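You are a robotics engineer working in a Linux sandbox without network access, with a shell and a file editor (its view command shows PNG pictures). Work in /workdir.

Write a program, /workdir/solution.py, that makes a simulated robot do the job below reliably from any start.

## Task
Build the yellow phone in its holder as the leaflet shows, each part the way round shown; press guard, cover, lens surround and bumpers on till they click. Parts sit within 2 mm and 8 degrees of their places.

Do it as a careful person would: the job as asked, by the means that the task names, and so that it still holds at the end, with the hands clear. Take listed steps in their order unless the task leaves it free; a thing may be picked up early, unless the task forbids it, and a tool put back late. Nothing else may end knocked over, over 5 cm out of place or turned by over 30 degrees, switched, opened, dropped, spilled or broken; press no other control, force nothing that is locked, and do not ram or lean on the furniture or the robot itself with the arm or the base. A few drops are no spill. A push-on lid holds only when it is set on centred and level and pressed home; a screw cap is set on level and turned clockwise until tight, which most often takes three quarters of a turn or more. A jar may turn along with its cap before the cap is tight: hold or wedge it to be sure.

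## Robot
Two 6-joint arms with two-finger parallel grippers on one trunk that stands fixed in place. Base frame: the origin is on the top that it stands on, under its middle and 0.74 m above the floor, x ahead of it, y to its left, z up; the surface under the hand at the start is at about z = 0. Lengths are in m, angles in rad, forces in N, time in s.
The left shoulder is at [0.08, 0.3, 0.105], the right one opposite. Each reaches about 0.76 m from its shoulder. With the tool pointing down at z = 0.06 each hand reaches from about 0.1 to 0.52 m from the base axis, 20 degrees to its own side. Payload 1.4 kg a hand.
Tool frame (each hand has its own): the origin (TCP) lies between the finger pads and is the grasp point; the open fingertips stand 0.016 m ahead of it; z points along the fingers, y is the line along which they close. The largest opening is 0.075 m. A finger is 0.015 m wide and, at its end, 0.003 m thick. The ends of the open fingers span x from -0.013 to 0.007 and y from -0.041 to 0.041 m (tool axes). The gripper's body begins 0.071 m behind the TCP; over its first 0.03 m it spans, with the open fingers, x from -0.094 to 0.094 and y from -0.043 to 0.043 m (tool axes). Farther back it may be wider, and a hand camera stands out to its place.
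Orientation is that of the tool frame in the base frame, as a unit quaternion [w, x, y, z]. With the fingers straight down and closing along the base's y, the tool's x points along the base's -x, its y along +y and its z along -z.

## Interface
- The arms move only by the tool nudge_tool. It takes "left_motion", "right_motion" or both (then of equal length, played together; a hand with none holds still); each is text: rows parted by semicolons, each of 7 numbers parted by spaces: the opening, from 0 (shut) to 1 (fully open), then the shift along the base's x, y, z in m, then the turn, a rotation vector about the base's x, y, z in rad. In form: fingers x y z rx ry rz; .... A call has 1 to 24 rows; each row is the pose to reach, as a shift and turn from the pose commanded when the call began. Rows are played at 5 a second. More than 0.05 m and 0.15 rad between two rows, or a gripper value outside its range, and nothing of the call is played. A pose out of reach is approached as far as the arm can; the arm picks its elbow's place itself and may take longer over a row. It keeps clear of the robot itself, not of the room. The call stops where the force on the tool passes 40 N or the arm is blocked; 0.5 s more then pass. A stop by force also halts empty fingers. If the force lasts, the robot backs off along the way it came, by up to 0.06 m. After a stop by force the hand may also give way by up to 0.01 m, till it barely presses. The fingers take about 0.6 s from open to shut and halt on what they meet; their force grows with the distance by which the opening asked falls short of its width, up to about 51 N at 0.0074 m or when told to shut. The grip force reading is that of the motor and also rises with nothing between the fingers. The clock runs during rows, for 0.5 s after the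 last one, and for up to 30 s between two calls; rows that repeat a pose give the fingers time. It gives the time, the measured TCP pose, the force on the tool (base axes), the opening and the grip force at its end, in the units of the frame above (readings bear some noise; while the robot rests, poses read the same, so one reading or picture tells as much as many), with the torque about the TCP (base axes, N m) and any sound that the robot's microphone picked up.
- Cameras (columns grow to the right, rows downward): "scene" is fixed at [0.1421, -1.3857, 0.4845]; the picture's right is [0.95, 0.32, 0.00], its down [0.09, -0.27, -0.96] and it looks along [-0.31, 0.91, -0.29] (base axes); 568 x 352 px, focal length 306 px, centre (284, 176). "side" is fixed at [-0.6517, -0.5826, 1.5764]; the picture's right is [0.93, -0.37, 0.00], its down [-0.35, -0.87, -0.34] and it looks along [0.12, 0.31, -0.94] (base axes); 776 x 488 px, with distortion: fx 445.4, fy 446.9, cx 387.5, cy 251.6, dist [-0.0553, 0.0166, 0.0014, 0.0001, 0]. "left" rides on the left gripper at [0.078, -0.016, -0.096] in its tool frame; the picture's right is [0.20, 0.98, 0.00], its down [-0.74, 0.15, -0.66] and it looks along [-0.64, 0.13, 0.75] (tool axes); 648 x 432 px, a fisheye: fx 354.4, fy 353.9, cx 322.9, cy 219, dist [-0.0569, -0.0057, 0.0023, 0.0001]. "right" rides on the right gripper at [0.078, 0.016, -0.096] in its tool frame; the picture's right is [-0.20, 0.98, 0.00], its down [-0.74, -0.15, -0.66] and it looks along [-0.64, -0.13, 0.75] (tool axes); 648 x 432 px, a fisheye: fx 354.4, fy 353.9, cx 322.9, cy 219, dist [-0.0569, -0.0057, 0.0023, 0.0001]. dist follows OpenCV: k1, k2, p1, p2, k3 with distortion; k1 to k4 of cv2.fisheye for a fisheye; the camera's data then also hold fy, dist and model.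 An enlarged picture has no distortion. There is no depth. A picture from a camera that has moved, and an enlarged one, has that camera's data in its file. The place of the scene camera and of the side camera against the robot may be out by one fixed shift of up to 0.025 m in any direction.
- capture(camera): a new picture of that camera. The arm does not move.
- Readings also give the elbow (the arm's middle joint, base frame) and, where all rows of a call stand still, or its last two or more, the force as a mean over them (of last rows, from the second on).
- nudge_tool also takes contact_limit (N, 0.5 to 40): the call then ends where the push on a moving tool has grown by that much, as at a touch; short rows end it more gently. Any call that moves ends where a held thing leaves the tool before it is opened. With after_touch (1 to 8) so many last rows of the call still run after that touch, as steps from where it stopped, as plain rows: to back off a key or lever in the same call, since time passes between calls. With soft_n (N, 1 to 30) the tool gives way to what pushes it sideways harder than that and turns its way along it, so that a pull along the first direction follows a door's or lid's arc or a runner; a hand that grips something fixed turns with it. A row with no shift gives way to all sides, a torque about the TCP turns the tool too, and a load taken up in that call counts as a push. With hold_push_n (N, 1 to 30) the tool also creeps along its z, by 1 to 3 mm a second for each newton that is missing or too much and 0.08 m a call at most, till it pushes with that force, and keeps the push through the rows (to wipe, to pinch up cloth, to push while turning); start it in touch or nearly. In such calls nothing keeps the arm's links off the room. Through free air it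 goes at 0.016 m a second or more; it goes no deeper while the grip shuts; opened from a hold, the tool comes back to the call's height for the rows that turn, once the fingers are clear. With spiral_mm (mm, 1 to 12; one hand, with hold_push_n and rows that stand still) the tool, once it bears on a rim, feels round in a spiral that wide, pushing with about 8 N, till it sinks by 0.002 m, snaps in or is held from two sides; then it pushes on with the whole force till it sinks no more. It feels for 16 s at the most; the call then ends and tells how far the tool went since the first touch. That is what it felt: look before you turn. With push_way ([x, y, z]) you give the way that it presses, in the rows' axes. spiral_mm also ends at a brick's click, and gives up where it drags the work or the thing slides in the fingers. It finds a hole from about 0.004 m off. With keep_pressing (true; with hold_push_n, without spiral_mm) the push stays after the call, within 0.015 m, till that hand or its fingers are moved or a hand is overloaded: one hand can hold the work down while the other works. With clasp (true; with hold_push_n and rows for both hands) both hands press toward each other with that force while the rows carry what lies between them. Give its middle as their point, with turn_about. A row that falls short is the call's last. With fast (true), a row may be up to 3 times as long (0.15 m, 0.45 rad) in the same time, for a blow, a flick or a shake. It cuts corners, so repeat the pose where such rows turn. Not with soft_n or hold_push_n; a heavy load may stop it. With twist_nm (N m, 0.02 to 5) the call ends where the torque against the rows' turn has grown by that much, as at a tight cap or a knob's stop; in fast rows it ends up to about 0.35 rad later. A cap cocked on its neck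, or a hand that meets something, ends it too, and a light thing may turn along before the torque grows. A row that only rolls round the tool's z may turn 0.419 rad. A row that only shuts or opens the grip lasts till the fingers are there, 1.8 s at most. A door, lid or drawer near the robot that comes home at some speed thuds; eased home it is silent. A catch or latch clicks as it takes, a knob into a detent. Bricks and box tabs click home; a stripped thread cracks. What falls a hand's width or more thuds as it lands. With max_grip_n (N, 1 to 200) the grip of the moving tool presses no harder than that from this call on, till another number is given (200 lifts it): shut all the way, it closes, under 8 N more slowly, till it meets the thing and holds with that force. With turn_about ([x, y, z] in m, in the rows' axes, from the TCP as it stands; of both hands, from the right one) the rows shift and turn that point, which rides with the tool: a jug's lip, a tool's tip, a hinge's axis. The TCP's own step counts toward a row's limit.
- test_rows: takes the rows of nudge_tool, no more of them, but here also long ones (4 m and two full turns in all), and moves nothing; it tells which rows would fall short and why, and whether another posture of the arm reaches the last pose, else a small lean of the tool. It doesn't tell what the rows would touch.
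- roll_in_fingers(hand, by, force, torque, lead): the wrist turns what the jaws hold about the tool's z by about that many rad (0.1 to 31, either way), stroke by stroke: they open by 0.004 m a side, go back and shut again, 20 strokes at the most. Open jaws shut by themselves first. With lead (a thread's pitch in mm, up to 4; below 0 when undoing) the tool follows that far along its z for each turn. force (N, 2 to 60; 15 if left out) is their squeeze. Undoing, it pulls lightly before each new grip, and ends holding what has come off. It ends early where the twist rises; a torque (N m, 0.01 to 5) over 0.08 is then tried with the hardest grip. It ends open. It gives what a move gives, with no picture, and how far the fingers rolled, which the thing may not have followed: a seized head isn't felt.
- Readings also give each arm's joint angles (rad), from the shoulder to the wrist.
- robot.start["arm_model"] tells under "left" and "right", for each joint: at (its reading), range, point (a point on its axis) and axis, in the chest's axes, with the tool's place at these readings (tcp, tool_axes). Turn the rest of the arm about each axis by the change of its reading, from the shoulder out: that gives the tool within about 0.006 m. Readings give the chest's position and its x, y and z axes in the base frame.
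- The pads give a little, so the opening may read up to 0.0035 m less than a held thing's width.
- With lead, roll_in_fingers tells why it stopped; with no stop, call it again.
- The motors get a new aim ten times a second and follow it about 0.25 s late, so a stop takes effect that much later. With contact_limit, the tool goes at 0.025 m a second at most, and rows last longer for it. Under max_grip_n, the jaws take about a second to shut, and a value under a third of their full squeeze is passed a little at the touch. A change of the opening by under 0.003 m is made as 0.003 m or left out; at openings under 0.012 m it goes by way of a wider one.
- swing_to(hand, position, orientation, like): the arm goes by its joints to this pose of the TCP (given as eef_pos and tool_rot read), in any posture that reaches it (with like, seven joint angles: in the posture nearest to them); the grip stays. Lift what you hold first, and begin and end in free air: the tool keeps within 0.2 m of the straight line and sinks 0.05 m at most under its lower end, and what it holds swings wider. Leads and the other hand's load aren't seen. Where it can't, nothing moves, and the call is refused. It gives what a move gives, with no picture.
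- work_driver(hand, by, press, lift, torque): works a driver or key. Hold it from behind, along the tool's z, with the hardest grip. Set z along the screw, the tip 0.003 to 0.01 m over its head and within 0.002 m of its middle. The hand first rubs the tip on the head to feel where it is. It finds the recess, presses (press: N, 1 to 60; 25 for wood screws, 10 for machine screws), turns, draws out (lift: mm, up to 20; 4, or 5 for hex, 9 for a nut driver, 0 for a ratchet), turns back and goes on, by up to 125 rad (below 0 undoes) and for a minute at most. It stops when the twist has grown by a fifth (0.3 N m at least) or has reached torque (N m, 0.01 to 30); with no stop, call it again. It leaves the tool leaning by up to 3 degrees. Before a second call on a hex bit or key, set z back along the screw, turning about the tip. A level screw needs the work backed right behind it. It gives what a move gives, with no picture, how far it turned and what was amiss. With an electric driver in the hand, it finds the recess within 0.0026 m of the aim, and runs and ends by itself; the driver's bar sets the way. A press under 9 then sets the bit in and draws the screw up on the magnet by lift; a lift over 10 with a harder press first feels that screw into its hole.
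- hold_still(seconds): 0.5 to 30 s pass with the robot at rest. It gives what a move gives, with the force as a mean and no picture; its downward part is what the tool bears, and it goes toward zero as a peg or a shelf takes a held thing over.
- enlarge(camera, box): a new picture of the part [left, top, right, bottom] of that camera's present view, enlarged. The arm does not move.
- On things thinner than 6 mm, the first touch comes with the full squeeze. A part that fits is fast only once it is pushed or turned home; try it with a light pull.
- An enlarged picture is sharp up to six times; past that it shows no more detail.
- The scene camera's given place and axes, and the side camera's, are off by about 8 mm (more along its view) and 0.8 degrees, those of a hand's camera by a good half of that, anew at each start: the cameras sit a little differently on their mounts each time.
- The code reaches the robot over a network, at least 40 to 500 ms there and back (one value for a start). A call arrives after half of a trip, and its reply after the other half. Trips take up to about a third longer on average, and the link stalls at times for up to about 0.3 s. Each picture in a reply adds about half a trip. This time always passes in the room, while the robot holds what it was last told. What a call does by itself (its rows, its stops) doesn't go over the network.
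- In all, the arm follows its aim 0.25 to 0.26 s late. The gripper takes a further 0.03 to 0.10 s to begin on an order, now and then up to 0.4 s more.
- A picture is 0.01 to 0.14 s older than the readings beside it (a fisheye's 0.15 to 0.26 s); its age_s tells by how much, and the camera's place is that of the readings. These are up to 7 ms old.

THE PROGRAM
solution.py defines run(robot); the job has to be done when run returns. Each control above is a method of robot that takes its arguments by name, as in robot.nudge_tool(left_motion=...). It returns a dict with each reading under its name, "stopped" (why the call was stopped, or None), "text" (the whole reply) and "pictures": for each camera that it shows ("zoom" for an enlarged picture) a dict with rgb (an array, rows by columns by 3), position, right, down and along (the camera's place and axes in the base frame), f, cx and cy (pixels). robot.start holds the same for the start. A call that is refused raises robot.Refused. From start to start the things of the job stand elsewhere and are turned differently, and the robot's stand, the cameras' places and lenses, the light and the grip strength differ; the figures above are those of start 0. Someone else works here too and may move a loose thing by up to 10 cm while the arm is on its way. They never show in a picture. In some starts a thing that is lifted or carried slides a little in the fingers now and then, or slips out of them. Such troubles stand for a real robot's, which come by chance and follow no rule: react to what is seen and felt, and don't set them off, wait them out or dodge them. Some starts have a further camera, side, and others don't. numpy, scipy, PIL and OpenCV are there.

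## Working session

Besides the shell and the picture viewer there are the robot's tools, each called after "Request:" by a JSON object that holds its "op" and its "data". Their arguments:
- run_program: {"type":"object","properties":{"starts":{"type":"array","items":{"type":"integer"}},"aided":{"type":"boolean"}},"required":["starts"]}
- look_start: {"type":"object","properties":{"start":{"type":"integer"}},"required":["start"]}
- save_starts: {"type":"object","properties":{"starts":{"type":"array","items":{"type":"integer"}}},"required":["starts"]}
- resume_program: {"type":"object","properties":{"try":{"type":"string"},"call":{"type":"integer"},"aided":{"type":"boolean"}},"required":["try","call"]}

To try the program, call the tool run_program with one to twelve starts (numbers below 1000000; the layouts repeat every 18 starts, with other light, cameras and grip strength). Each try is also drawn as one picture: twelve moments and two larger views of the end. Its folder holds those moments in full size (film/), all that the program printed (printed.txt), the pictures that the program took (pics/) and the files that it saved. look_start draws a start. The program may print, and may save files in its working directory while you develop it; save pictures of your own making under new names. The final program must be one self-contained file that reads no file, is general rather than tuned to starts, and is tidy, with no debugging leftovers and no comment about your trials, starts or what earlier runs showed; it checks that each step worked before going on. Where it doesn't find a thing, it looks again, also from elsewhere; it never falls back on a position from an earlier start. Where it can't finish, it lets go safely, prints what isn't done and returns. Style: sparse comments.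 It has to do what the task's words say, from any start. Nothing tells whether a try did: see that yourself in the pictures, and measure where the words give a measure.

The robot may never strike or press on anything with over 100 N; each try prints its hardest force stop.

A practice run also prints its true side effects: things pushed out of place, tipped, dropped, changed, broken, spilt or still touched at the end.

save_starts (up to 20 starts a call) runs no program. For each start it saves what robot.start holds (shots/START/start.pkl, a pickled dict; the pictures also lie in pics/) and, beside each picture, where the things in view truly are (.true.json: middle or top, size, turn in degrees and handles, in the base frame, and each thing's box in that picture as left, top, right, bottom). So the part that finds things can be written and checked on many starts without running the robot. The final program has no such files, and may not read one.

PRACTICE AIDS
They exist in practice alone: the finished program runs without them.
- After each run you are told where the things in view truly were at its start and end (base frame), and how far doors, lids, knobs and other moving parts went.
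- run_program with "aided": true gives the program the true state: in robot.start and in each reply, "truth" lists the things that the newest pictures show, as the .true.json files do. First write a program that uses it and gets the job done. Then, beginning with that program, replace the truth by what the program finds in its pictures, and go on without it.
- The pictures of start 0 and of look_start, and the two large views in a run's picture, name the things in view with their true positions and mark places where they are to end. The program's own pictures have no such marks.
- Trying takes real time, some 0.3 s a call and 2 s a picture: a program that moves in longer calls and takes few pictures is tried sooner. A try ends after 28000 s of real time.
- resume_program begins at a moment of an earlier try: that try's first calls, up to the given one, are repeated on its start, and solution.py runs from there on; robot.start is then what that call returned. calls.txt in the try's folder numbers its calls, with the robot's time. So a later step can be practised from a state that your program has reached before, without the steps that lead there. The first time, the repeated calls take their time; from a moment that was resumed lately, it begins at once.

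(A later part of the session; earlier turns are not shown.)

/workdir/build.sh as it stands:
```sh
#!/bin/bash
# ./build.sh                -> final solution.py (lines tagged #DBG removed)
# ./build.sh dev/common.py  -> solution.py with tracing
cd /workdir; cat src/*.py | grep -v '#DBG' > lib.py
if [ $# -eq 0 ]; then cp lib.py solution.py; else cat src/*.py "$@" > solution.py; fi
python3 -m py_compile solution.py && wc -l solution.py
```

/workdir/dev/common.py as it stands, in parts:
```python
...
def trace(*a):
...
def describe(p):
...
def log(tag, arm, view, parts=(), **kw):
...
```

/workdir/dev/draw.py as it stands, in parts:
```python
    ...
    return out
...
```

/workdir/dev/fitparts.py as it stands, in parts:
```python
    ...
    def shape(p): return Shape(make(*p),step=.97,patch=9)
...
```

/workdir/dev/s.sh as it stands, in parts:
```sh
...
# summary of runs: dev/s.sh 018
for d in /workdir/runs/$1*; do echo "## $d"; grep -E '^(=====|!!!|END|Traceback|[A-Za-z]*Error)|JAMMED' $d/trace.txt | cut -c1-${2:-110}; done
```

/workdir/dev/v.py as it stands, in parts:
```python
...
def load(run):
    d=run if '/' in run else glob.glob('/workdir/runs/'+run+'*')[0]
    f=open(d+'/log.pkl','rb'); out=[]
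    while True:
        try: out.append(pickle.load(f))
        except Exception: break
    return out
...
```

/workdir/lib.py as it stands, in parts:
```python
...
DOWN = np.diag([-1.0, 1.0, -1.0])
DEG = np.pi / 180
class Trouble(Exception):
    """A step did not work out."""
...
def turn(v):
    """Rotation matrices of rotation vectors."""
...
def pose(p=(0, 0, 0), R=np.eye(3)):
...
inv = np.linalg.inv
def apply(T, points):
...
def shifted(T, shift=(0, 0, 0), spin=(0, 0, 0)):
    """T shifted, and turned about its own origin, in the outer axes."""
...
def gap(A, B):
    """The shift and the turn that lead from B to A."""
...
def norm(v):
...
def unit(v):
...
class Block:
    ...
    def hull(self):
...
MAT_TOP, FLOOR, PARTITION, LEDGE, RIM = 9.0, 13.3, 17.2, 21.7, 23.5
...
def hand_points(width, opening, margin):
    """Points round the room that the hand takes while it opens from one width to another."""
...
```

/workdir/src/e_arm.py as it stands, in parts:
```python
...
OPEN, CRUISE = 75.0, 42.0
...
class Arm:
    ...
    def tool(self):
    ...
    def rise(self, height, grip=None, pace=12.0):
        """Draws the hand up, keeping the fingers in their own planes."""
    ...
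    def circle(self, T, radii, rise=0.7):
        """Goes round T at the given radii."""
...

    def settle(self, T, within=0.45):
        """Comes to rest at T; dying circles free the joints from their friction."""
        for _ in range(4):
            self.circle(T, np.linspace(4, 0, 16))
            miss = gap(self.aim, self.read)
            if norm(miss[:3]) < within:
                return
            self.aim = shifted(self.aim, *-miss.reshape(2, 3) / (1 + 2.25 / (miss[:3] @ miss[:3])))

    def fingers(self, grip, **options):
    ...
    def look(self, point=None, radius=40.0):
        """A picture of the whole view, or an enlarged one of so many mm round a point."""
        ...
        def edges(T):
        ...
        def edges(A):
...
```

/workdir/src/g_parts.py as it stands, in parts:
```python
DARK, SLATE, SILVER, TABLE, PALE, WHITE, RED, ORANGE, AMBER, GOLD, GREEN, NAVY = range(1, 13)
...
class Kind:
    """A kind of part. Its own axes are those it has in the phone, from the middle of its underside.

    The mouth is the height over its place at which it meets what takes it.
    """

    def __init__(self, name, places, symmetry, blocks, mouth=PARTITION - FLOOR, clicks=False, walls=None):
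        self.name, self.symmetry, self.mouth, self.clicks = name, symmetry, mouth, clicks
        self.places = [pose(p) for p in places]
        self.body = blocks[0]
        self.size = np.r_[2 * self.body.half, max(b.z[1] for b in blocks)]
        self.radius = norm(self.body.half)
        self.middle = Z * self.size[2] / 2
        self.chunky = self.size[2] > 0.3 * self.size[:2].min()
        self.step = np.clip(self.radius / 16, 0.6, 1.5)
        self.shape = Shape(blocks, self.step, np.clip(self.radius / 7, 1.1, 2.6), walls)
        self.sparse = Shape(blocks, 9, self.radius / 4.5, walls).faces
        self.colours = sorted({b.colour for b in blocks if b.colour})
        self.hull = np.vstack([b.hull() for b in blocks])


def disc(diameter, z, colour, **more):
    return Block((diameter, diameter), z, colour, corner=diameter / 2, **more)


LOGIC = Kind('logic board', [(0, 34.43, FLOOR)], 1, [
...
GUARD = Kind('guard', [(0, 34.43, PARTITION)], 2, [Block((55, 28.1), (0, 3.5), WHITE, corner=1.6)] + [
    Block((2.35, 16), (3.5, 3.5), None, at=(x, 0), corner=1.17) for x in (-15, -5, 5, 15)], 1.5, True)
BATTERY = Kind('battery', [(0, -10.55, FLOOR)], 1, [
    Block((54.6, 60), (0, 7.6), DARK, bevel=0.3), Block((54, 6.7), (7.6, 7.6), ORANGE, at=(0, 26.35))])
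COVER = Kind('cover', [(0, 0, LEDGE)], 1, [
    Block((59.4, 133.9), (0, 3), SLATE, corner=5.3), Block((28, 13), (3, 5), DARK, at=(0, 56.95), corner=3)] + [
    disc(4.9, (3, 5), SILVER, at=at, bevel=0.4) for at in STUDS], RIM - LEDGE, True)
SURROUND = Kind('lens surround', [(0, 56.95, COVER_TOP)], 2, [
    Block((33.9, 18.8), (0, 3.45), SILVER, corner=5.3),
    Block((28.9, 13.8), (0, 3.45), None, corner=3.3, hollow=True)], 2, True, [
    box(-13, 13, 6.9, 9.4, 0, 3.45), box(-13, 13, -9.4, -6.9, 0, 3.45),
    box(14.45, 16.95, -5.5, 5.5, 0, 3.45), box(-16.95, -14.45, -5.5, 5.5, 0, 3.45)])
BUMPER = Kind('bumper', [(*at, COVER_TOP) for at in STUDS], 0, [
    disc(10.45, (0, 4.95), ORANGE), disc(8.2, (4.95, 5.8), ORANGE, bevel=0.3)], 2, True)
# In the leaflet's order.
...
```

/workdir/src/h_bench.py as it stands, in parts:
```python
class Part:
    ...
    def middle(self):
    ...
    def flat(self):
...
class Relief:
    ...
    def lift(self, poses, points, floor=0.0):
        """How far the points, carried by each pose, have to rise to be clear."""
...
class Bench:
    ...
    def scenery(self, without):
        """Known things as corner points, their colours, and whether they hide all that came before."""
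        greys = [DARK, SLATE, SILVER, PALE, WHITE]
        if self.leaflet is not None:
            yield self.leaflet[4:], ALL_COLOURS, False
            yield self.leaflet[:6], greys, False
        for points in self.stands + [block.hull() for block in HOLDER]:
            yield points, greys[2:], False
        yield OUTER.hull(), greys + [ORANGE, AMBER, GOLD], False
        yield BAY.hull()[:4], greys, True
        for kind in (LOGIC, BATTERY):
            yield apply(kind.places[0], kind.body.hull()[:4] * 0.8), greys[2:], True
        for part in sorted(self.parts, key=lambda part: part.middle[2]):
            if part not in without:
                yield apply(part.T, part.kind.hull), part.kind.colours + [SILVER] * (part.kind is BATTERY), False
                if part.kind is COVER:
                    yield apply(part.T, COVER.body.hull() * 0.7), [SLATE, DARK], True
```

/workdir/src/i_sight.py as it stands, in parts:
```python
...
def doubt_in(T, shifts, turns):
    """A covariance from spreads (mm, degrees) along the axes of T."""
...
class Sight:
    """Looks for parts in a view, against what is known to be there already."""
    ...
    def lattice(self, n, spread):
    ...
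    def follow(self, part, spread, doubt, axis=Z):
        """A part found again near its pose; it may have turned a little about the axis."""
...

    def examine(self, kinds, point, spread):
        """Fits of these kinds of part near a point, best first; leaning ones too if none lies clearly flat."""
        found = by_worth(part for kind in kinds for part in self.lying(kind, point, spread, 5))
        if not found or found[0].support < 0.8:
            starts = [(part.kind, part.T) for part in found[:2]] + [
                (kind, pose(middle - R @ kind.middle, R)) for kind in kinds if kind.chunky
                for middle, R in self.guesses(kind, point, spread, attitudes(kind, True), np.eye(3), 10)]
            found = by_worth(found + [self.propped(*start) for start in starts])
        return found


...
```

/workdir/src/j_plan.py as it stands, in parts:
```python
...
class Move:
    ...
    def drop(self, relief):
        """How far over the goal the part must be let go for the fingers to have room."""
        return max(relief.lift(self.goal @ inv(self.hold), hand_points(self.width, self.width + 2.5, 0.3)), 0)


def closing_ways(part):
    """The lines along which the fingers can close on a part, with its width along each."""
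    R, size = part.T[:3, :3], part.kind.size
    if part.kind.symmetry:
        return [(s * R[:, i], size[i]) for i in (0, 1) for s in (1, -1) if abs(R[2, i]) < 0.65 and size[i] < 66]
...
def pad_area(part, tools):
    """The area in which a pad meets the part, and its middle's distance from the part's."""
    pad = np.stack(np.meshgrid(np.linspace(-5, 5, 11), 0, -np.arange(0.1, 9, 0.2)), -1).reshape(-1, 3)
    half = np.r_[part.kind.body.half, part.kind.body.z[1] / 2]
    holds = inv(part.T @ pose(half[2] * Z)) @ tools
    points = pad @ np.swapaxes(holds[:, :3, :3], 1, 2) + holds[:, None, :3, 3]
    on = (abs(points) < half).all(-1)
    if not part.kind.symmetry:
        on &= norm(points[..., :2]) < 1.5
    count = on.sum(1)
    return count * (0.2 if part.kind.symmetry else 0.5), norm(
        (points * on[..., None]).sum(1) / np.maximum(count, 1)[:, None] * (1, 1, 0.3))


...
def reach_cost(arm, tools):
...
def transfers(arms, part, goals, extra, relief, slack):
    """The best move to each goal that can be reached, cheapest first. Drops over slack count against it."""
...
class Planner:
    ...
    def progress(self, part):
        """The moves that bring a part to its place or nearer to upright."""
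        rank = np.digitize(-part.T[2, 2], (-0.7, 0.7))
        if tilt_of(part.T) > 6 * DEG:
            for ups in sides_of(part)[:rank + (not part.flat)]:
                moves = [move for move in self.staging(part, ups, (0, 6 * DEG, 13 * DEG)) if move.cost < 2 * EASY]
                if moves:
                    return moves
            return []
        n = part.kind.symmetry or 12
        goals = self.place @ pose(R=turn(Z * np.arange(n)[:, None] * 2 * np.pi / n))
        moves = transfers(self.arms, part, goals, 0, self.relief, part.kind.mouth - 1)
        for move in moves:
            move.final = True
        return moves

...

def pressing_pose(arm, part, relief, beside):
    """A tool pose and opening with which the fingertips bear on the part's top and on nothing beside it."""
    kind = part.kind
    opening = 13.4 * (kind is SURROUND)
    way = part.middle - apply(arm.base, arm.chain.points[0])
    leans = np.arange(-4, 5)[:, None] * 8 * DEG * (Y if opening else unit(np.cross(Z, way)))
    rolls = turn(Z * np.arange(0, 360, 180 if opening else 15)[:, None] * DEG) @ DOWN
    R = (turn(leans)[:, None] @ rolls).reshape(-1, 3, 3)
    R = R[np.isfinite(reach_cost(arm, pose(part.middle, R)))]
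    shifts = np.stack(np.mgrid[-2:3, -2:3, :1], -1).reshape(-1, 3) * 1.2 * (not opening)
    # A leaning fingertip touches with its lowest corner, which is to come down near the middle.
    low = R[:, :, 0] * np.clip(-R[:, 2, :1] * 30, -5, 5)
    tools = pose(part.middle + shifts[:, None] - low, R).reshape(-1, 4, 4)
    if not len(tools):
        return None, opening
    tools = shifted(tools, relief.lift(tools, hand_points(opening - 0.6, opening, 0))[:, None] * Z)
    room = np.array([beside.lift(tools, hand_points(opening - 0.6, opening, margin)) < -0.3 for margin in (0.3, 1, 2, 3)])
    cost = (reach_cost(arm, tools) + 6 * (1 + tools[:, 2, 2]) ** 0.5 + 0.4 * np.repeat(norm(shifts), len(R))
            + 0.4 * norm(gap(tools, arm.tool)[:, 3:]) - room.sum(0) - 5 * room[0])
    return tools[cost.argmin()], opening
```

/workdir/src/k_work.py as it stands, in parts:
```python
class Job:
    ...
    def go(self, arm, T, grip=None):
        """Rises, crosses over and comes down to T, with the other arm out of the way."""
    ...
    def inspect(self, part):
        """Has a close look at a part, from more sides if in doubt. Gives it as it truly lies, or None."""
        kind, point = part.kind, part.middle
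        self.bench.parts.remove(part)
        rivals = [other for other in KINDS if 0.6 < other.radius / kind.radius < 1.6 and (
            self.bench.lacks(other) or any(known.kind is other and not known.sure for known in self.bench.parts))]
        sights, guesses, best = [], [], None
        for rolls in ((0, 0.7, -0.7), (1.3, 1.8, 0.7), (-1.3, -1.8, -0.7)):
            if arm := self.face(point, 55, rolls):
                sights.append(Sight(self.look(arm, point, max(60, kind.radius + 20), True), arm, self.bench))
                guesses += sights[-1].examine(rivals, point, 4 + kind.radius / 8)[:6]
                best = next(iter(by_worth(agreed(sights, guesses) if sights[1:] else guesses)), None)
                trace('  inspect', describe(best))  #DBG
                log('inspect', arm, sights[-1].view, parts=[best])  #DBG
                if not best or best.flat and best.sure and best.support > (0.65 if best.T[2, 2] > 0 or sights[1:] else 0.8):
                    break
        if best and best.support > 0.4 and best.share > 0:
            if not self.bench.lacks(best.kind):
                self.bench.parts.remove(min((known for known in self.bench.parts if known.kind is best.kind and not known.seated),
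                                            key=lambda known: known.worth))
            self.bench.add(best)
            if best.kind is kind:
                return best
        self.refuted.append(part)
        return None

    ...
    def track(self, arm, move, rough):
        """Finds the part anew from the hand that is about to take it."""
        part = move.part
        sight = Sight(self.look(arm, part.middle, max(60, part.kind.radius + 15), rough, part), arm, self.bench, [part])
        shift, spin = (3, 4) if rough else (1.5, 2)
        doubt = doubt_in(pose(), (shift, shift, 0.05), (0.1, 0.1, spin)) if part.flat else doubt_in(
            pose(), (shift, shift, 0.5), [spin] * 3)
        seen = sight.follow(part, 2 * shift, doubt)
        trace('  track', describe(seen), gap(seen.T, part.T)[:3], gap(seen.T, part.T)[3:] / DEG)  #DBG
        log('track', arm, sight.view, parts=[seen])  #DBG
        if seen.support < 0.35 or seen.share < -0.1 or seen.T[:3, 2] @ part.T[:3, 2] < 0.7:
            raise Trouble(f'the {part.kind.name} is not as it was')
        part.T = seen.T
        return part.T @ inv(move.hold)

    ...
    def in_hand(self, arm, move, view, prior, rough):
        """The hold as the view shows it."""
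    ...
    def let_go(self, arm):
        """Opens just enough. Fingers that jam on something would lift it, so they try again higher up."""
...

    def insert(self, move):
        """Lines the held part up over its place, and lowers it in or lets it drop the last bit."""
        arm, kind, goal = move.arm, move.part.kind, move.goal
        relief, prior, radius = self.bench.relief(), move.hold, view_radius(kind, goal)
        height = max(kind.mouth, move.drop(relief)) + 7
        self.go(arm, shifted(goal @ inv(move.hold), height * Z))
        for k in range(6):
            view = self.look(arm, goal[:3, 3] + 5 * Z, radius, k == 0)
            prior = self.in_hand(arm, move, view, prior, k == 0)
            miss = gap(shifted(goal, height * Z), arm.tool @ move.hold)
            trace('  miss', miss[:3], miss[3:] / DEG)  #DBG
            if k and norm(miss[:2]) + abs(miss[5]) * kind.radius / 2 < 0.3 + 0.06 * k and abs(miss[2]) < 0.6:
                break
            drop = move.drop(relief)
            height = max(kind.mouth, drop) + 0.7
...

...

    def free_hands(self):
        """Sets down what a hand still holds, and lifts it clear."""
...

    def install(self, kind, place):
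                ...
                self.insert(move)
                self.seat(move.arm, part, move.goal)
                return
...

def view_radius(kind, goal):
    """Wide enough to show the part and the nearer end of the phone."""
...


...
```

```bash
cd /workdir && sed -n 883,931p runs/018_start1/trace.txt | sed "s/\['stops so far[^']*'\]\?//" | grep -E '^\.[0-9]* r 16' | head -12| cut -c1-170; sed -n 932p runs/018_start1/trace.txt | cut -c150-700; python3 dev/v.py 018_start1 4 330 122:50 123:50 127:50 127:50:r 128:50 128:50:r 129:50 129:50:r
```

```text
.994 r 16  [ 1.3 -8.  25.8] off [-1.4 -2.6 -3.3] [-0.3  0.4  0.2] F [1.3 0.9 1.5] op 58.8  
.998 r 16  [ 0.5 -8.7 24.7] off [-0.6 -1.9 -2.3] [-0.6 -0.1  0.1] F [-0.2 -0.9  1. ] op 58.8  
.1002 r 16  [ 0.6 -8.5 24.8] off [-0.6 -2.1 -2.4] [-0.5  0.4 -0.4] F [ 0.6 -0.5  3.5] op 58.8  
.1005 r 16  [ 0.3 -8.9 24.4] off [-0.4 -1.7 -2.1] [-0.7  0.2  0.1] F [ 0.1 -0.6  3.4] op 58.8  
.1009 r 16  [ 0.6 -8.3 25.1] off [-0.6 -2.2 -2.8] [-0.4  0.2 -0. ] F [-0.2 -0.7  3.8] op 58.8  
.1013 r 16  [ 0.7 -8.6 25. ] off [-0.8 -1.9 -2.8] [-0.8  0.3  0.2] F [0.7 0.3 3.7] op 58.8  
.1017 r 16  [ 0.8 -8.8 24.9] off [-0.9 -1.7 -2.6] [-0.4  0.2  0.1] F [-0.7 -0.5  4.9] op 58.8  
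.1021 r 16  [ 1.1 -8.8 24.7] off [-1.2 -1.7 -2.4] [-0.4  0.3 -0.1] F [ 0.1 -0.2  5.5] op 58.8  
.1025 r 16  [ 0.3 -8.1 25.1] off [-0.3 -2.4 -2.9] [-0.7  0.2  0. ] F [0.1 0.9 7.9] op 58.8  
.1029 r 16  [ 0.4 -8.  24.8] off [-0.5 -2.5 -2.5] [-0.6  0.2 -0.3] F [-0.2  0.1  8.7] op 58.8  
.1032 r 16  [ 0.6 -8.4 24.6] off [-0.6 -2.1 -2.3] [-0.6  0.2  0.1] F [-0.7 -1.   7.8] op 58.8  
.1036 r 16  [ 0.3 -8.3 24.4] off [-0.3 -2.2 -2.1] [-0.5  0.2 -0.1] F [-1.9 -0.6  8.4] op 58.8  
 40 N', 'stopped in row 1 (right hand): the force on the tool passed its limit at 40 N (the readings are from after the stop); the commanded pose is now the measured one']
```

View /workdir/pics/a.jpg

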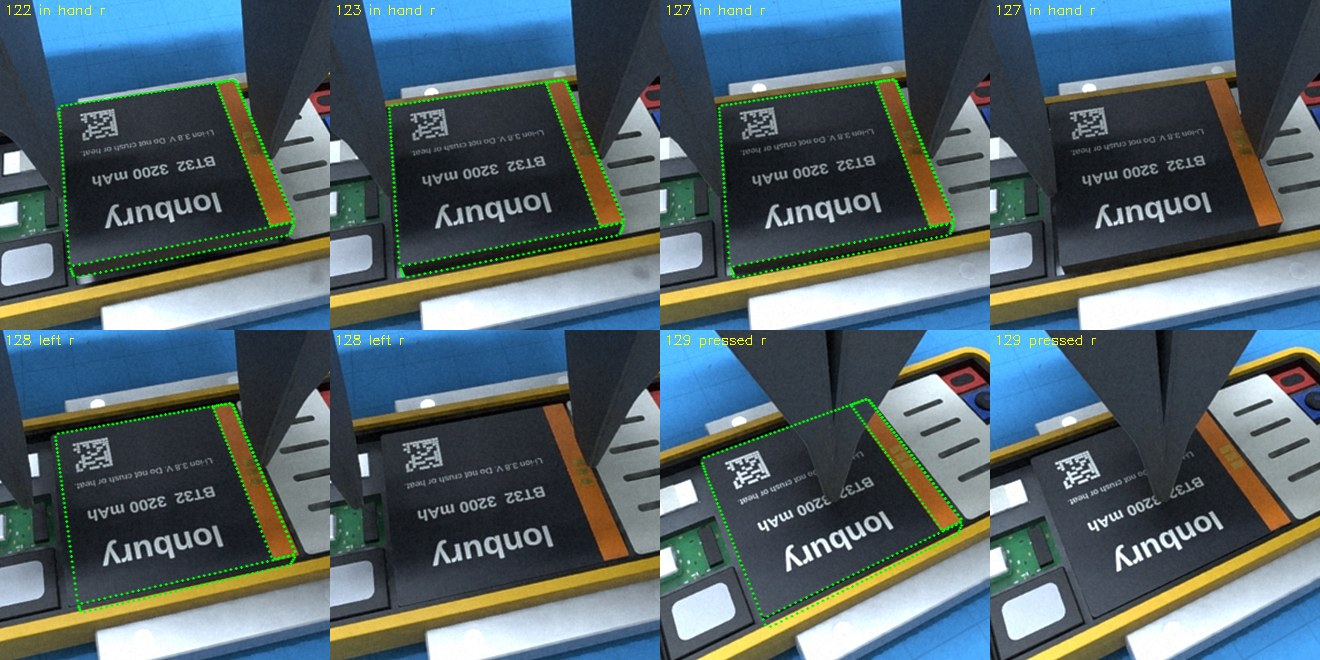

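```bash
cd /workdir && cat > dev/p.py <<'EOF'
"""compact per-part report: dev/p.py RUNPREFIX"""
import sys,glob,re
for d in sorted(glob.glob('/workdir/runs/'+sys.argv[1]+'*')):
    print('##',d.split('/')[-1]); line=''; clock='0'; prev=''
    def nums(s): return [float(x) for x in re.findall(r'-?\d+\.?\d*(?:e-?\d+)?',s)]
    for l in open(d+'/trace.txt'):
        l=l.rstrip()
        if l.startswith('.'):
            clock=l.split()[0][1:]
            if 'BROKEN' in l: line+=' BROKEN'+('(F)' if 'force' in l else '(R)' if 'reach' in l else '')
            if 'snap' in l: line+=' SNAP'
            if 'thud' in l: line+=' THUD'
        elif l.startswith('====='):
            if line: print(line)
            m=re.match(r'===== (.*) (left|right) (final|relay) cost (\S+) hold (\[.*?\]) tilts (\S+) (\S+) (\S+)',l)
            line='%s %s %s %s c%s t%.0f/%.0f w%.0f'%(clock,m[1].split()[0 if m[1][:2] in('lo','bl','la','se','po') else -1][:6],m[2][0],m[3][0],m[4],float(m[6]),float(m[7]),float(m[8]))
        elif l.startswith('  miss'):
            n=nums(l)
            line+=' g' if len(n)==3 else ' m%.1f'%(n[0]**2+n[1]**2)**.5
        elif l.startswith('  held'): n=nums(l); line+=' h%+.1f'%(n[0]-n[1])
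        elif l.startswith('  slide'):
            n=nums(l)[-6:]; s,r=sum(x*x for x in n[:3])**.5,sum(x*x for x in n[3:])**.5
            if s>1.2 or r>3: line+=' SLIDE%.1f/%.0f'%(s,r)
        elif l.startswith('  down'): line+=' '+l.strip().split(' | ')[0].replace(' ','')
        elif l.startswith('  drop'): line+=' d%.1f'%nums(l)[0]
        elif l.startswith('  left'):
            n=nums(l)[-6:]; line+=' L(%.1f %.1f %.1f t%.0f y%.0f)'%(*n[:3],(n[3]**2+n[4]**2)**.5,n[5])
        elif l.startswith('  pressed'): n=nums(l); line+=' P%d:%.1f'%(n[0],n[1])
        elif l.startswith('!!!'): line+=' !!'+l[4:60]
        elif 'JAMMED' in l: line+=' JAMMED'
        elif 'search]' in l: line+=' s' if not line.endswith('s') else 's'
        elif l.startswith(('END','Traceback')) or 'Error' in l: line+=' '+clock+' '+l
    print(line)
EOF
python3 dev/p.py 018 | cut -c1-200 | grep -v 'surrou l r'
```

```text
## 018_start1
 sssss
129 logic l f c3.0 t0/1 w25 g g h-1.2 m2.9 m0.8 m0.2 d4.3 L(-0.6 -0.1 0.3 t1 y-0) P0:-0.2
232 blue l f c0.8 t0/0 w12 g h-1.1 m1.6 m0.2 d2.2 L(-0.2 -0.1 -0.3 t1 y0) P0:-0.1
298 large l f c2.3 t1/0 w15 g h-1.4 m1.6 m0.3 d3.8 L(0.1 0.2 -0.2 t2 y0) P0:0.2
355 earpie l f c4.7 t0/0 w10 !!the earpiece is not as it was
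374 earpie l f c4.7 t0/0 w10 !!the earpiece is not as it was
393 earpie l f c4.7 t0/0 w10 !!the earpiece is not as it was
412 earpie l f c4.7 t0/0 w10 g h-10.0 !!the fingers did not get hold of the earpiece
440 earpie l f c4.7 t0/0 w10 g h-1.2 SLIDE0.3/4 m1.0 m0.1 d6.5 L(-0.2 0.8 0.1 t3 y-1) P0:-0.2
507 selfie l f c3.4 t0/0 w10 g h-1.2 SLIDE1.5/2 m1.6 m0.8 m0.6 m0.4 d3.6 L(0.2 0.1 -0.1 t3 y1) P0:-0.1
591 port r f c3.4 t0/1 w16 g h-1.3 m1.6 m0.5 m0.4 m0.4 d4.3 L(-0.0 -0.3 -0.3 t1 y0) P0:0.2
683 loudsp r f c3.3 t0/0 w16 g g h-1.0 SLIDE0.7/3 m2.1 m0.2 d3.9 L(0.1 0.2 -0.2 t2 y-1) P0:-0.4
762 motor l f c1.5 t0/0 w9 g h-1.3 m1.2 m0.3 d2.5 L(0.3 0.1 -0.1 t2 y-0) P0:-0.2
851 guard l f c2.0 t8/8 w28 g g h-1.5 m1.0 m0.2 d0.9 L(0.1 0.3 1.1 t0 y0) SNAP P0:1.5
953 batter r f c1.8 t0/0 w60 g h-1.2 m0.7 m2.4 m2.7 m2.6 m2.6 m2.9 d2.9 BROKEN(F) L(-0.8 3.2 0.6 t3 y1) P0:-0.1
1128 cover l f c1.6 t0/0 w59 g h-1.3 m1.4 m0.5 m0.5 m0.4 m0.5 d0.9 L(0.0 0.5 1.9 t1 y-0) SNAP P0:3.8
1268 surrou r f c0.9 t8/8 w19 g h-1.7 m1.7 m1.2 m1.5 m1.5 m1.5 m1.4 d0.2 L(1.2 -0.8 1.0 t3 y-0) P0:3.8 P4:1.7 P6:-0.4 !!the lens surround did not go home
## 018_start4
113 logic l f c3.0 t0/0 w25 g h-1.3 m1.7 m1.1 m0.4 d3.9 L(0.3 0.1 0.0 t0 y0) P0:0.2
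208 blue l f c1.3 t0/1 w12 g h-1.3 m4.0 m0.8 m0.1 d0.0 L(0.1 0.3 0.1 t1 y-1) P0:0.1
290 large l f c2.9 t0/0 w15 g h-1.2 m2.8 m0.9 m0.3 d2.6 L(0.1 -0.4 -0.5 t3 y0) P0:0.3
390 earpie l f c4.7 t0/0 w10 g h-1.4 SLIDE0.4/4 m1.8 m0.2 m0.1 d6.6 L(0.1 0.1 -0.2 t1 y0) P0:0.0
483 selfie l f c4.8 t16/16 w10 g h-1.4 m0.6 m1.8 m0.4 d5.9 L(-0.1 0.2 -0.2 t1 y0) P0:-0.2
567 port r f c3.5 t0/0 w16 g h-1.2 m1.5 m1.2 m0.2 m0.4 d4.0 L(0.0 0.5 -0.7 t0 y0) P0:0.3
662 loudsp r f c3.3 t0/0 w16 g h-1.1 m2.0 m1.2 m0.3 d4.2 L(0.0 -0.2 0.1 t3 y2) P0:-0.3
751 motor l f c1.2 t0/0 w9 g h-1.2 m1.0 m0.7 m0.4 m1.3 m0.5 d3.5 L(-0.2 0.1 0.0 t1 y-1) P0:0.2
871 guard l f c2.0 t8/8 w28 g h-1.6 SLIDE1.9/0 m1.4 m1.8 m1.9 m0.6 m0.6 m0.8 d3.4 L(-0.2 -0.1 1.2 t1 y-0) SNAP P0:0.8
1032 batter r f c3.7 t8/8 w55 g g g h-1.3 m2.3 m1.4 m0.9 m0.6 m0.9 m0.3 d4.9 L(0.0 -0.1 0.1 t2 y-0) P0:0.3
1232 cover l f c2.0 t8/8 w59 g g g g h-1.4 m0.7 m0.2 d1.2 L(-0.1 1.0 1.3 t1 y-0) SNAP P0:3.3
1364 surrou r f c1.2 t16/15 w34 g g g h-1.4 m0.7 m0.8 m0.9 m2.0 m1.0 m0.9 d1.2 L(0.6 -0.3 1.5 t2 y1) P0:0.3 P4:1.4 P6:1.1 !!the lens surround did not go home ssssssssssssssssssssssssssssssssssssssssss
```

```bash
cd /workdir && awk '/did not go home/{f=1} f{print; n++} n>24{exit}' runs/018_start4/trace.txt | sed "s/\['stops so far[^']*'\]\?//" | cut -c1-150; grep -E 'pic [0-9]+ (left|pressed)' runs/018_start4/trace.txt | tail -4; grep -E 'adopt' runs/018_start4/trace.txt
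```

```text
!!! the lens surround did not go home
.1584 r 2  [-1.7 57.  80.1] off [ 0.5 -1.  -0.2] [-0.2  0.1 -0.1] F [-2.3 -5.  -2.7] op 13.3  
.1590 r 24  [  16.6 -417.1  133. ] off [ 0.1 -1.7  1.6] [ 0.1 -0.1 -0. ] F [-1.2  1.  -0.3] op 74.9  
.1592 r 7  [ -58.9 -470.3  148.4] off [0.8 1.3 1.6] [ 0.2  0.2 -0.4] F [ 1.2 -0.4  1.5] op 74.9  
.1595 l 11  [ 0.1 54.8 82.7] off [-0.1  0.2 -1.3] [ 0.2 -0.  -0. ] F [-3.2  2.5 -1.4] op 74.9  
.1596 l 2  [ 0.1 54.5 82.8] off [-0.1  0.6 -1.4] [ 0.1 -0.1  0.1] F [-1.4  0.3 -0.1] op 74.9  
  rig 1.00 159 [-1.31 -0.05  0.27] [-0.13  0.05  0.42] sd [0.28 0.28 0.67]
  inspect none
  [pic 146 inspect]
.1599 l 11  [-23.4  71.9 154.9] off [-0.9  0.5  1.1] [ 0.3 -0.1 -0.2] F [ 0.4 -1.   1.4] op 74.9  
.1600 l 2  [-23.4  72.  154.8] off [-0.9  0.4  1.2] [ 0.3 -0.1 -0.4] F [ 0.2 -1.8  0.3] op 74.9  
  rig 0.61 979 [-0.69 -1.13 -0.53] [ 0.57 -0.21  0.17] sd [0.18 0.14 0.19]
  [pic 147 search]
.1601 l 2  [-62.7  87.1 154.8] off [-0.9  1.1  1.2] [ 0.2  0.  -0.2] F [ 0.8 -0.7  1.1] op 74.9  
.1602 l 2  [-62.7  87.1 154.7] off [-0.9  1.1  1.3] [ 0.2  0.  -0.2] F [ 0.6 -0.8  0.3] op 74.9  
  rig 0.56 822 [-0.68 -1.27 -0.57] [ 0.6  -0.2   0.15] sd [0.21 0.14 0.17]
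  [pic 148 search]
.1604 l 3  [  3.   20.5 156.4] off [-0.9 -1.4 -0.4] [-0.1  0.1 -0.3] F [-1.5  2.7 -2.8] op 74.9  
.1605 l 2  [  3.1  20.4 156.5] off [-0.9 -1.3 -0.5] [-0.1  0.1 -0.4] F [-2.   1.2 -0.6] op 74.9  
  rig 0.69 1019 [-1.89 -2.48 -0.85] [ 0.62 -0.43  0.1 ] sd [0.17 0.12 0.15]
  [pic 149 search]
.1607 l 4  [ -0.9 149.9 156.9] off [-2.1  0.4 -0.9] [-0.1  0.1  0.2] F [ 0.9 -0.8  1.5] op 74.9  
.1608 l 2  [ -0.9 149.9 156.9] off [-2.1  0.4 -0.9] [-0.   0.2  0.2] F [-0.2 -0.6  0.5] op 74.9  
  rig 0.62 926 [-0.58 -1.5   0.42] [ 0.42 -0.14 -0.15] sd [0.2  0.15 0.16]
  [pic 150 search]
  [pic 142 left]
  [pic 143 pressed]
  [pic 144 pressed]
  [pic 145 pressed]
  adopt cover [111.1   3.4  18.3] t0 y0 w8217 sh0.80 su0.85
  adopt battery [ 149.1 -120.    12.6] t0 y-106 w3306 sh0.59 su0.91
  adopt guard [ 80.1 204.7  17.8] t0 y0 w2460 sh0.79 su0.96
  adopt logic board [ 80.6 134.9  17.5] t0 y-0 w1217 sh0.44 su0.70
  adopt lens surround [  95.3 -214.9   17.7] t0 y-180 w568 sh0.57 su0.79
  adopt port board [  -5. -170.   18.] t0 y-0 w527 sh0.61 su0.72
  adopt loudspeaker [ -18.2 -123.    12.5] t0 y85 w439 sh0.64 su0.57
  adopt blue camera [ 84.1 306.5   3.9] t0 y48 w420 sh0.62 su0.95
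  adopt large camera [129.  264.8   3.8] t0 y46 w323 sh0.62 su0.60
  adopt earpiece [-44.9 170.2  11.8] t0 y75 w260 sh0.53 su0.95
  adopt bumper [-173.9 -244.     2.9] t0 y-14 w247 sh0.71 su0.78
  adopt bumper [-221.5  -15.2    2.9] t0 y0 w236 sh0.61 su0.80
  adopt selfie camera [182.5  74.4   3. ] t180 y14 w225 sh0.67 su0.83
  adopt bumper [-164.3 -272.1    2.9] t0 y13 w218 sh0.74 su0.73
  adopt vibration motor [-129.9  103.5   11.7] t0 y110 w216 sh0.61 su0.57
  adopt bumper [ -91.5 -133.3   11.9] t0 y6 w178 sh0.43 su0.72
  adopt lens surround [-305.5  -84.1    1.7] t180 y96 w158 sh0.43 su0.34
  adopt lens surround [-350.5  -47.7    1.7] t180 y0 w175 sh0.52 su0.29
  adopt lens surround [-367.    44.3    1.7] t0 y-11 w155 sh0.52 su0.29
  adopt lens surround [-348.9  -82.6    1.7] t180 y82 w157 sh0.50 su0.27
  adopt lens surround [-301.     2.4    1.7] t180 y85 w171 sh0.48 su0.32
  adopt lens surround [-232.2 -378.     1.7] t0 y57 w132 sh0.41 su0.25
```

```bash
cd /workdir && python3 dev/v.py 018_start4 3 420 142:30 143:30 144:30 145:30 146 147
```

```text
(no output)
```

View /workdir/pics/a.jpg

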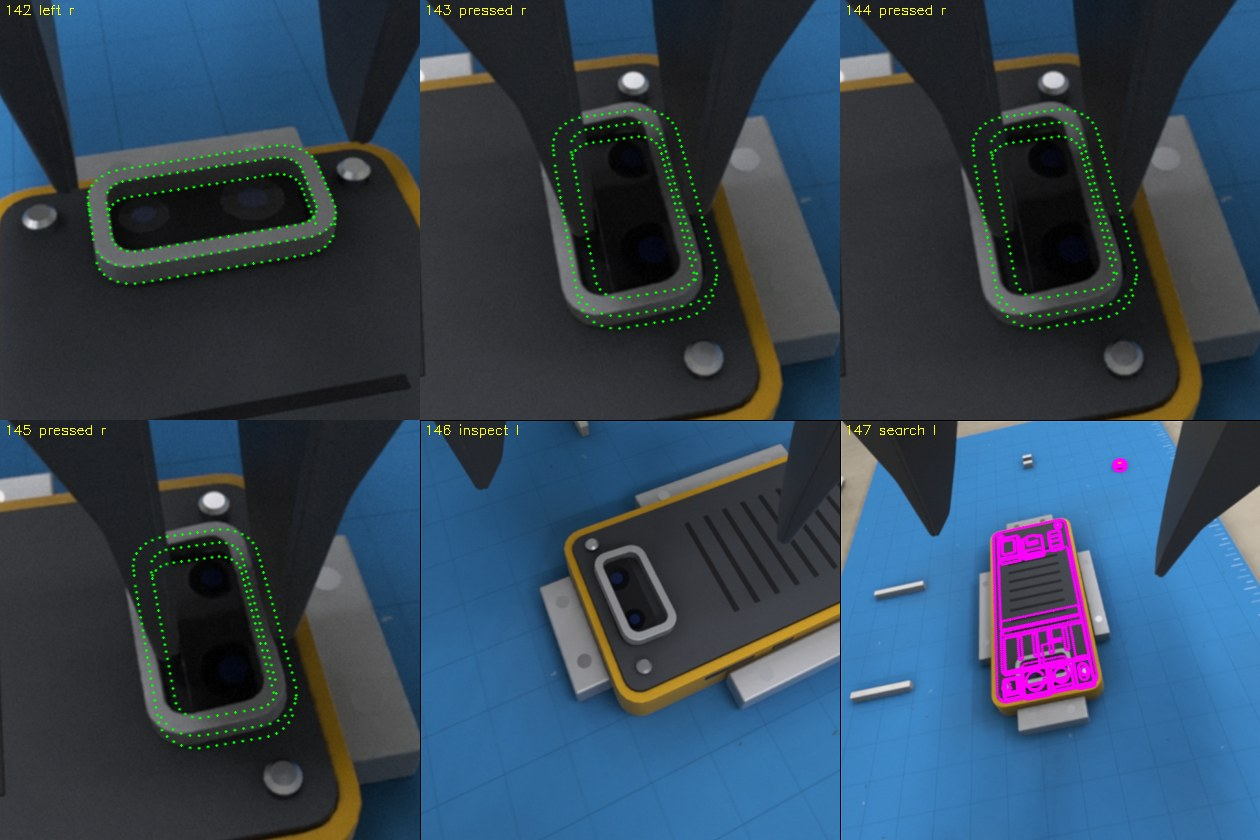

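```bash
cd /workdir && grep -h -B1 -A1 snap runs/018_start*/trace.txt | sed "s/'stops so far[^']*'//" | cut -c1-150
```

```text
.939 l 4  [ 0.2 33.4 20.7] off [ -0.1   1.  -20. ] [0.7 0.2 0.1] F [ 1.5  0.3 12. ] op 0.0  
.941 l 4  [ 0.3 34.  19.3] off [ -0.2   0.5 -25.6] [ 1.3  0.3 -0.1] F [ 0.8  0.2 15.3] op 0.0  ['heard: snap']
.942 l 4  [ 0.1 34.4 21.8] off [-0.1  0.1 -5. ] [1.  0.1 0. ] F [-1.3  1.2  0. ] op 0.0  
--
.1254 l 4  [ 1.9 -0.9 23.8] off [ -1.9   0.8 -39.8] [1.4 1.9 0.1] F [-2.1 -1.  20.6] op 0.0  []
.1255 l 4  [ 1.3 -1.  22.5] off [ -1.2   0.8 -45.6] [1.3 2.  0.1] F [-3.5  0.  23.2] op 0.0  ['heard: snap', ]
.1257 l 7  [ 1.4  0.2 27.3] off [-1.4 -0.2 -6.4] [0.7 1.2 0.1] F [-0.7  1.9  0.4] op 0.0  []
--
.1018 l 4  [ 0.2 32.7 21.2] off [ -0.1   1.7 -20.4] [1.1 0.4 0. ] F [ 2.5 -1.1 12.3] op 0.0  
.1019 l 4  [ 0.2 32.9 19.7] off [ -0.2   1.5 -25.9] [1.5 0.5 0. ] F [ 1.9  2.  16.3] op 0.0  ['heard: snap']
.1020 l 4  [-0.4 33.9 21.2] off [ 0.4  0.6 -4.4] [ 1.2  0.1 -0. ] F [-0.9  1.4  2.4] op 0.0  
--
.1351 l 4  [ 1.1 -0.1 23.7] off [ -1.    0.1 -40.2] [1.  1.8 0. ] F [-2.2 -2.4 19.6] op 0.0  
.1352 l 4  [ 0.5 -0.5 22.6] off [ -0.4   0.4 -46.1] [ 1.1  2.  -0.1] F [-2.3 -1.3 22.5] op 0.0  ['heard: snap']
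.1354 l 7  [ 0.8  0.4 26.3] off [-0.8 -0.3 -5.7] [ 0.4  1.  -0.1] F [-2.5  1.7  0.3] op 0.0  
```

```bash
cd /workdir && python3 - <<'EOF'
import re
def sub(path, old, new, count=1):
    s=open(path).read()
    assert old in s, (path, old[:60])
    open(path,'w').write(s.replace(old,new,count))

# --- kinds
sub('src/g_parts.py','''    The mouth is the height over its place at which it meets what takes it.
    """

    def __init__(self, name, places, symmetry, blocks, mouth=PARTITION - FLOOR, clicks=False, walls=None):
        self.name, self.symmetry, self.mouth, self.clicks = name, symmetry, mouth, clicks
''','''    The mouth is the height over its place at which it meets what takes it. One that clicks is
    pressed with up to so many newtons.
    """

    def __init__(self, name, places, symmetry, blocks, mouth=PARTITION - FLOOR, push=0, walls=None):
        self.name, self.symmetry, self.mouth, self.push, self.clicks = name, symmetry, mouth, push, push > 0
''')
sub('src/g_parts.py','], 1.5, True)','], 1.5, 26)')
sub('src/g_parts.py','RIM - LEDGE, True)','RIM - LEDGE, 32)')
sub('src/g_parts.py','hollow=True)], 2, True, [','hollow=True)], 2, 28, [')
sub('src/g_parts.py','bevel=0.3)], 2, True)','bevel=0.3)], 2, 20)')

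# --- settle
sub('src/e_arm.py','''    def settle(self, T, within=0.45):
        """Comes to rest at T; dying circles free the joints from their friction."""
        for _ in range(4):
            self.circle(T, np.linspace(4, 0, 16))
            miss = gap(self.aim, self.read)
            if norm(miss[:3]) < within:
                return
            self.aim = shifted(self.aim, *-miss.reshape(2, 3) / (1 + 2.25 / (miss[:3] @ miss[:3])))
''','''    def settle(self, T, within=0.45, rise=0.7):
        """Comes to rest at T; dying circles free the joints from their friction.

        A lasting miss is taken for sag and made up for, unless that does not help, as when the hand is caught.
        """
        sag = np.zeros((2, 3))
        for k in range(4):
            self.circle(T, np.linspace(4, 0, 16), rise)
            miss = gap(self.aim, self.read).reshape(2, 3)
            if norm(miss[0]) < within:
                return True
            if k and norm(miss[0]) > 1.6 and norm(sag[0]) > 1:
                self.aim = shifted(self.aim, *sag)
                return False
            step = miss / (1 + 2.25 / (miss[0] @ miss[0]))
            self.aim, sag = shifted(self.aim, *-step), sag + step
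        return True
''')

# --- scenery
sub('src/h_bench.py','''        for part in sorted(self.parts, key=lambda part: part.middle[2]):
            if part not in without:
                yield apply(part.T, part.kind.hull), part.kind.colours + [SILVER] * (part.kind is BATTERY), False
                if part.kind is COVER:
                    yield apply(part.T, COVER.body.hull() * 0.7), [SLATE, DARK], True
''','''        for part in sorted(self.parts, key=lambda part: part.middle[2]):
            if part not in without:
                yield apply(part.T, part.kind.hull), part.kind.colours + [SILVER] * (part.kind is BATTERY), False
                if part.kind is COVER and part.T[2, 2] > 0:
                    yield apply(part.T, COVER.body.hull() * (0.96, 0.98, 1)), [SLATE, DARK], True
                    for stud in COVER.shape.blocks[2:]:
                        yield apply(part.T, stud.hull()), [SILVER, PALE], False
''')

# --- grips
sub('src/j_plan.py','''    pad = np.stack(np.meshgrid(np.linspace(-5, 5, 11), 0, -np.arange(0.1, 9, 0.2)), -1).reshape(-1, 3)
''','''    heights = np.arange(0.9 if part.kind.chunky else 0.1, 9, 0.2)
    pad = np.stack(np.meshgrid(np.linspace(-5, 5, 11), 0, -heights), -1).reshape(-1, 3)
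''')
sub('src/j_plan.py','''        return max(relief.lift(self.goal @ inv(self.hold), hand_points(self.width, self.width + 2.5, 0.3)), 0)
''','''        return max(relief.lift(self.goal @ inv(self.hold), hand_points(self.width, self.width + 2.5, 0.3)), 0)

    def clear(self, relief):
        """The height over the goal at which neither part nor hand would touch, were they somewhat off."""
        points = np.vstack([apply(self.hold, self.part.kind.shape.edges[:, :3]), hand_points(self.width, self.width, 0)])
        return relief.lift(shifted(self.goal @ inv(self.hold), 3 * np.array([X, Y, -X, -Y])), points).max()
''')
s=open('src/j_plan.py').read()
i=s.index('def pressing_pose')
s=s[:i]+'''def pressing_pose(arm, part, relief, beside):
    """A tool pose and opening with which the fingertips bear on the part's top and on nothing beside it."""
    # The surround is a ring: a fingertip goes aslant across each of its long sides.
    opening = 21.0 * (part.kind is SURROUND)
    way = part.middle - apply(arm.base, arm.chain.points[0])
    leans = np.arange(-4, 5)[:, None] * 8 * DEG
    if opening:
        R = (turn(Z * np.array([48, 132, 228, 312])[:, None] * DEG) @ DOWN @ turn(leans * Y)[:, None]).reshape(-1, 3, 3)
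    else:
        rolls = turn(Z * np.arange(0, 360, 15)[:, None] * DEG) @ DOWN
        R = (turn(leans * unit(np.cross(Z, way)))[:, None] @ rolls).reshape(-1, 3, 3)
    R = R[np.isfinite(reach_cost(arm, pose(part.middle, R)))]
    if not len(R):
        raise Trouble(f'no way to press the {part.kind.name}')
    shifts = np.stack(np.mgrid[-2:3, -2:3, :1], -1).reshape(-1, 3) * 1.2 * (not opening)
    # A leaning fingertip touches with its lowest corner, which is to come down near the middle.
    low = R[:, :, 0] * np.clip(-R[:, 2, :1] * 30, -5, 5)
    tools = pose(part.middle + shifts[:, None] - low, R).reshape(-1, 4, 4)
    tools = shifted(tools, relief.lift(tools, hand_points(opening - 0.6, opening, 0))[:, None] * Z)
    room = np.array([beside.lift(tools, hand_points(opening - 0.6, opening, margin)) < -0.3 for margin in (0.3, 1, 2, 3)])
    cost = (reach_cost(arm, tools) + 6 * (1 + tools[:, 2, 2]) ** 0.5 + 0.4 * np.repeat(norm(shifts), len(R))
            + 0.4 * norm(gap(tools, arm.tool)[:, 3:]) - room.sum(0) - 5 * room[0])
    return tools[cost.argmin()], opening
'''
open('src/j_plan.py','w').write(s)

# --- work
sub('src/k_work.py','seen.share < -0.1 or','seen.share < -0.55 or')
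s=open('src/k_work.py').read()
i=s.index('    def insert(self, move):'); j=s.index('    def free_hands(self):')
s=s[:i]+'''    def line_up(self, move, prior, height, rough=False):
        """Looks at the held part and gives its miss from the pose at that height over its goal."""
        arm, goal = move.arm, move.goal
        view = self.look(arm, goal[:3, 3] + 5 * Z, view_radius(move.part.kind, goal), rough)
        prior[:] = self.in_hand(arm, move, view, prior, rough)
        miss = gap(shifted(goal, height * Z), arm.tool @ move.hold)
        trace('  miss', miss[:3], miss[3:] / DEG)  #DBG
        return norm(miss[:2]) + abs(miss[5]) * move.part.kind.radius / 2, -miss[2]

    def insert(self, move):
        """Lines the held part up over its place, and lowers it in or lets it drop the last bit."""
        arm, kind, relief, prior = move.arm, move.part.kind, self.bench.relief(), move.hold.copy()

        def at(height):
            return shifted(move.goal @ inv(move.hold), height * Z)

        high = max(kind.mouth, move.clear(relief)) + 2.5
        self.go(arm, at(high + 3))
        self.line_up(move, prior, high + 3, True)
        caught = True
        for k in range(7):
            low = max(kind.mouth, move.drop(relief)) + 0.8
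            if caught and high > low + 3:
                for _ in range(3):
                    arm.settle(at(high), 0.5)
                    if self.line_up(move, prior, high)[0] < 0.6:
                        break
                arm.line(at(low), pace=2)
            arm.settle(at(low), 0.35, 0.45)
            aside, above = self.line_up(move, prior, low)
            caught = above > 1.3
            trace('  down %.1f/%.1f/%.1f' % (high, low, above))  #DBG
            if aside < 0.36 + 0.07 * k and above < 0.7 + 0.1 * k:
                break
        drop = move.drop(relief)
        trace('  drop', drop, 'mouth', kind.mouth)  #DBG
        if drop < kind.mouth - 0.5:
            arm.circle(at(drop - 1.5), np.r_[0, 1, 2, 2.5, np.linspace(3, 0, 12)], 0.15)
            if drop > 0.5:
                arm.circle(at(drop + 0.3), np.linspace(2, 0, 8))
        self.let_go(arm)

    def push(self, arm, top, most):
        """Presses ever harder, keeping the hand from tipping, till it clicks."""
        lean = np.zeros(3)
        for depth in range(13, 100, 7):
            if arm.clicked or arm.force[2] > most or not arm.line(shifted(top, -depth * Z, lean), pace=3, rest=1):
                break
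            lean += gap(top, arm.tool)[3:]
        arm.line(shifted(top, -4 * Z), pace=8, rest=1)

    def seat(self, arm, part):
        """Presses a part home, rubbing it about if it sits too high, and checks that it is in."""
        kind, goal = part.kind, nearest_place(part)
        point, radius = goal[:3, 3] + 3 * Z, view_radius(part.kind, goal)
        part.T = goal
        top, opening = pressing_pose(arm, part, self.bench.relief(), self.bench.relief(part))
        for rub in (0, 4, 6):
            sight = Sight(self.look(arm, point, radius, False, part), arm, self.bench, [part])
            seen = sight.follow(Part(kind, shifted(goal, kind.clicks * Z)), 3, doubt_in(goal, (1.5, 1.5, 0.7), (4, 4, 4)))
            off = gap(seen.T, goal)
            trace('  left', describe(seen), off[:3], off[3:] / DEG)  #DBG
            log('left', arm, sight.view, parts=[seen])  #DBG
            if seen.support < 0.3 or norm(off[:2]) > 5 or norm(off[3:]) > 25 * DEG:
                break
            start = shifted(top, off[:3] * (1, 1, 0) * (rub > 0))
            self.go(arm, shifted(start, 9 * Z), opening)
            self.look(arm, point, radius, True)
            arm.settle(shifted(start, (3 + kind.clicks + 2 * (rub > 0)) * Z), 0.7)
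            if rub:
                arm.line(shifted(start, -3 * Z), pace=2)
                arm.circle(shifted(top, -3 * Z), np.r_[0, 1, 2, 3, [rub] * 6, np.linspace(rub, 0, 12)], 0)
            arm.line(shifted(top, -5 * Z), pace=2, rest=1)
            if kind.clicks:
                self.push(arm, top, kind.push)
                part.seated = arm.clicked
                trace('  pressed', rub, '0', arm.clicked)  #DBG
            else:
                view = self.look(arm, point, radius, False)
                part.seated = abs(arm.tool[2, 3] - top[2, 3]) < 1.1
                trace('  pressed', rub, 'high %.2f' % (arm.tool[2, 3] - top[2, 3]), gap(arm.tool, top)[:2])  #DBG
                log('pressed', arm, view, parts=[part])  #DBG
            arm.rise(16, pace=5)
            if part.seated:
                return
            arm.fingers(OPEN)
        part.T = seen.T if seen.support > 0.3 else goal
        raise Trouble(f'the {kind.name} did not go home')

'''+s[j:]
s=s.replace('self.seat(move.arm, part, move.goal)','self.seat(move.arm, part)')
s=s.replace('''def view_radius(kind, goal):''','''def nearest_place(part):
    """Of the poses that are right for a part, the one nearest to its own."""
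    places = [T for place in part.kind.places for T in part.kind.alike(place)]
    return min(places, key=lambda T: norm(gap(T, part.T) * (1, 1, 1, 10, 10, 10)))


def view_radius(kind, goal):''')
s=s.replace('''                guesses += sights[-1].examine(rivals, point, 4 + kind.radius / 8)[:6]
''','''                guesses += sights[-1].examine(rivals, point, 4 + kind.radius / 8, part)[:6]
''')
s=s.replace('''        if best and best.support > 0.4 and best.share > 0:''','''        if best and best.support > 0.4 and best.share > min(0, 0.7 - best.support):''')
open('src/k_work.py','w').write(s)

sub('src/g_parts.py','''        self.hull = np.vstack([b.hull() for b in blocks])
''','''        self.hull = np.vstack([b.hull() for b in blocks])

    def alike(self, T):
        """The poses in which the part looks as it does at T."""
        n = self.symmetry or 12
        return T @ pose(R=turn(Z * np.arange(n)[:, None] * 2 * np.pi / n))
''')
sub('src/j_plan.py','''        n = part.kind.symmetry or 12
        goals = self.place @ pose(R=turn(Z * np.arange(n)[:, None] * 2 * np.pi / n))
        moves = transfers(self.arms, part, goals, 0, self.relief, part.kind.mouth - 1)
''','''        moves = transfers(self.arms, part, part.kind.alike(self.place), 0, self.relief, part.kind.mouth - 1)
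''')
sub('src/i_sight.py','''    def examine(self, kinds, point, spread):
        """Fits of these kinds of part near a point, best first; leaning ones too if none lies clearly flat."""''','''    def examine(self, kinds, point, spread, last):
        """Fits of these kinds of part near a point, best first; leaning ones too if none lies clearly flat."""''')
sub('src/i_sight.py','''            starts = [(part.kind, part.T) for part in found[:2]] + [
                (kind,''','''            starts = [(part.kind, part.T) for part in found[:2]] + [
                (last.kind, shifted(last.T, step)) for step in self.lattice(1, 3)] + [
                (kind,''')
EOF
./build.sh dev/common.py
```

```text
1971 solution.py
```

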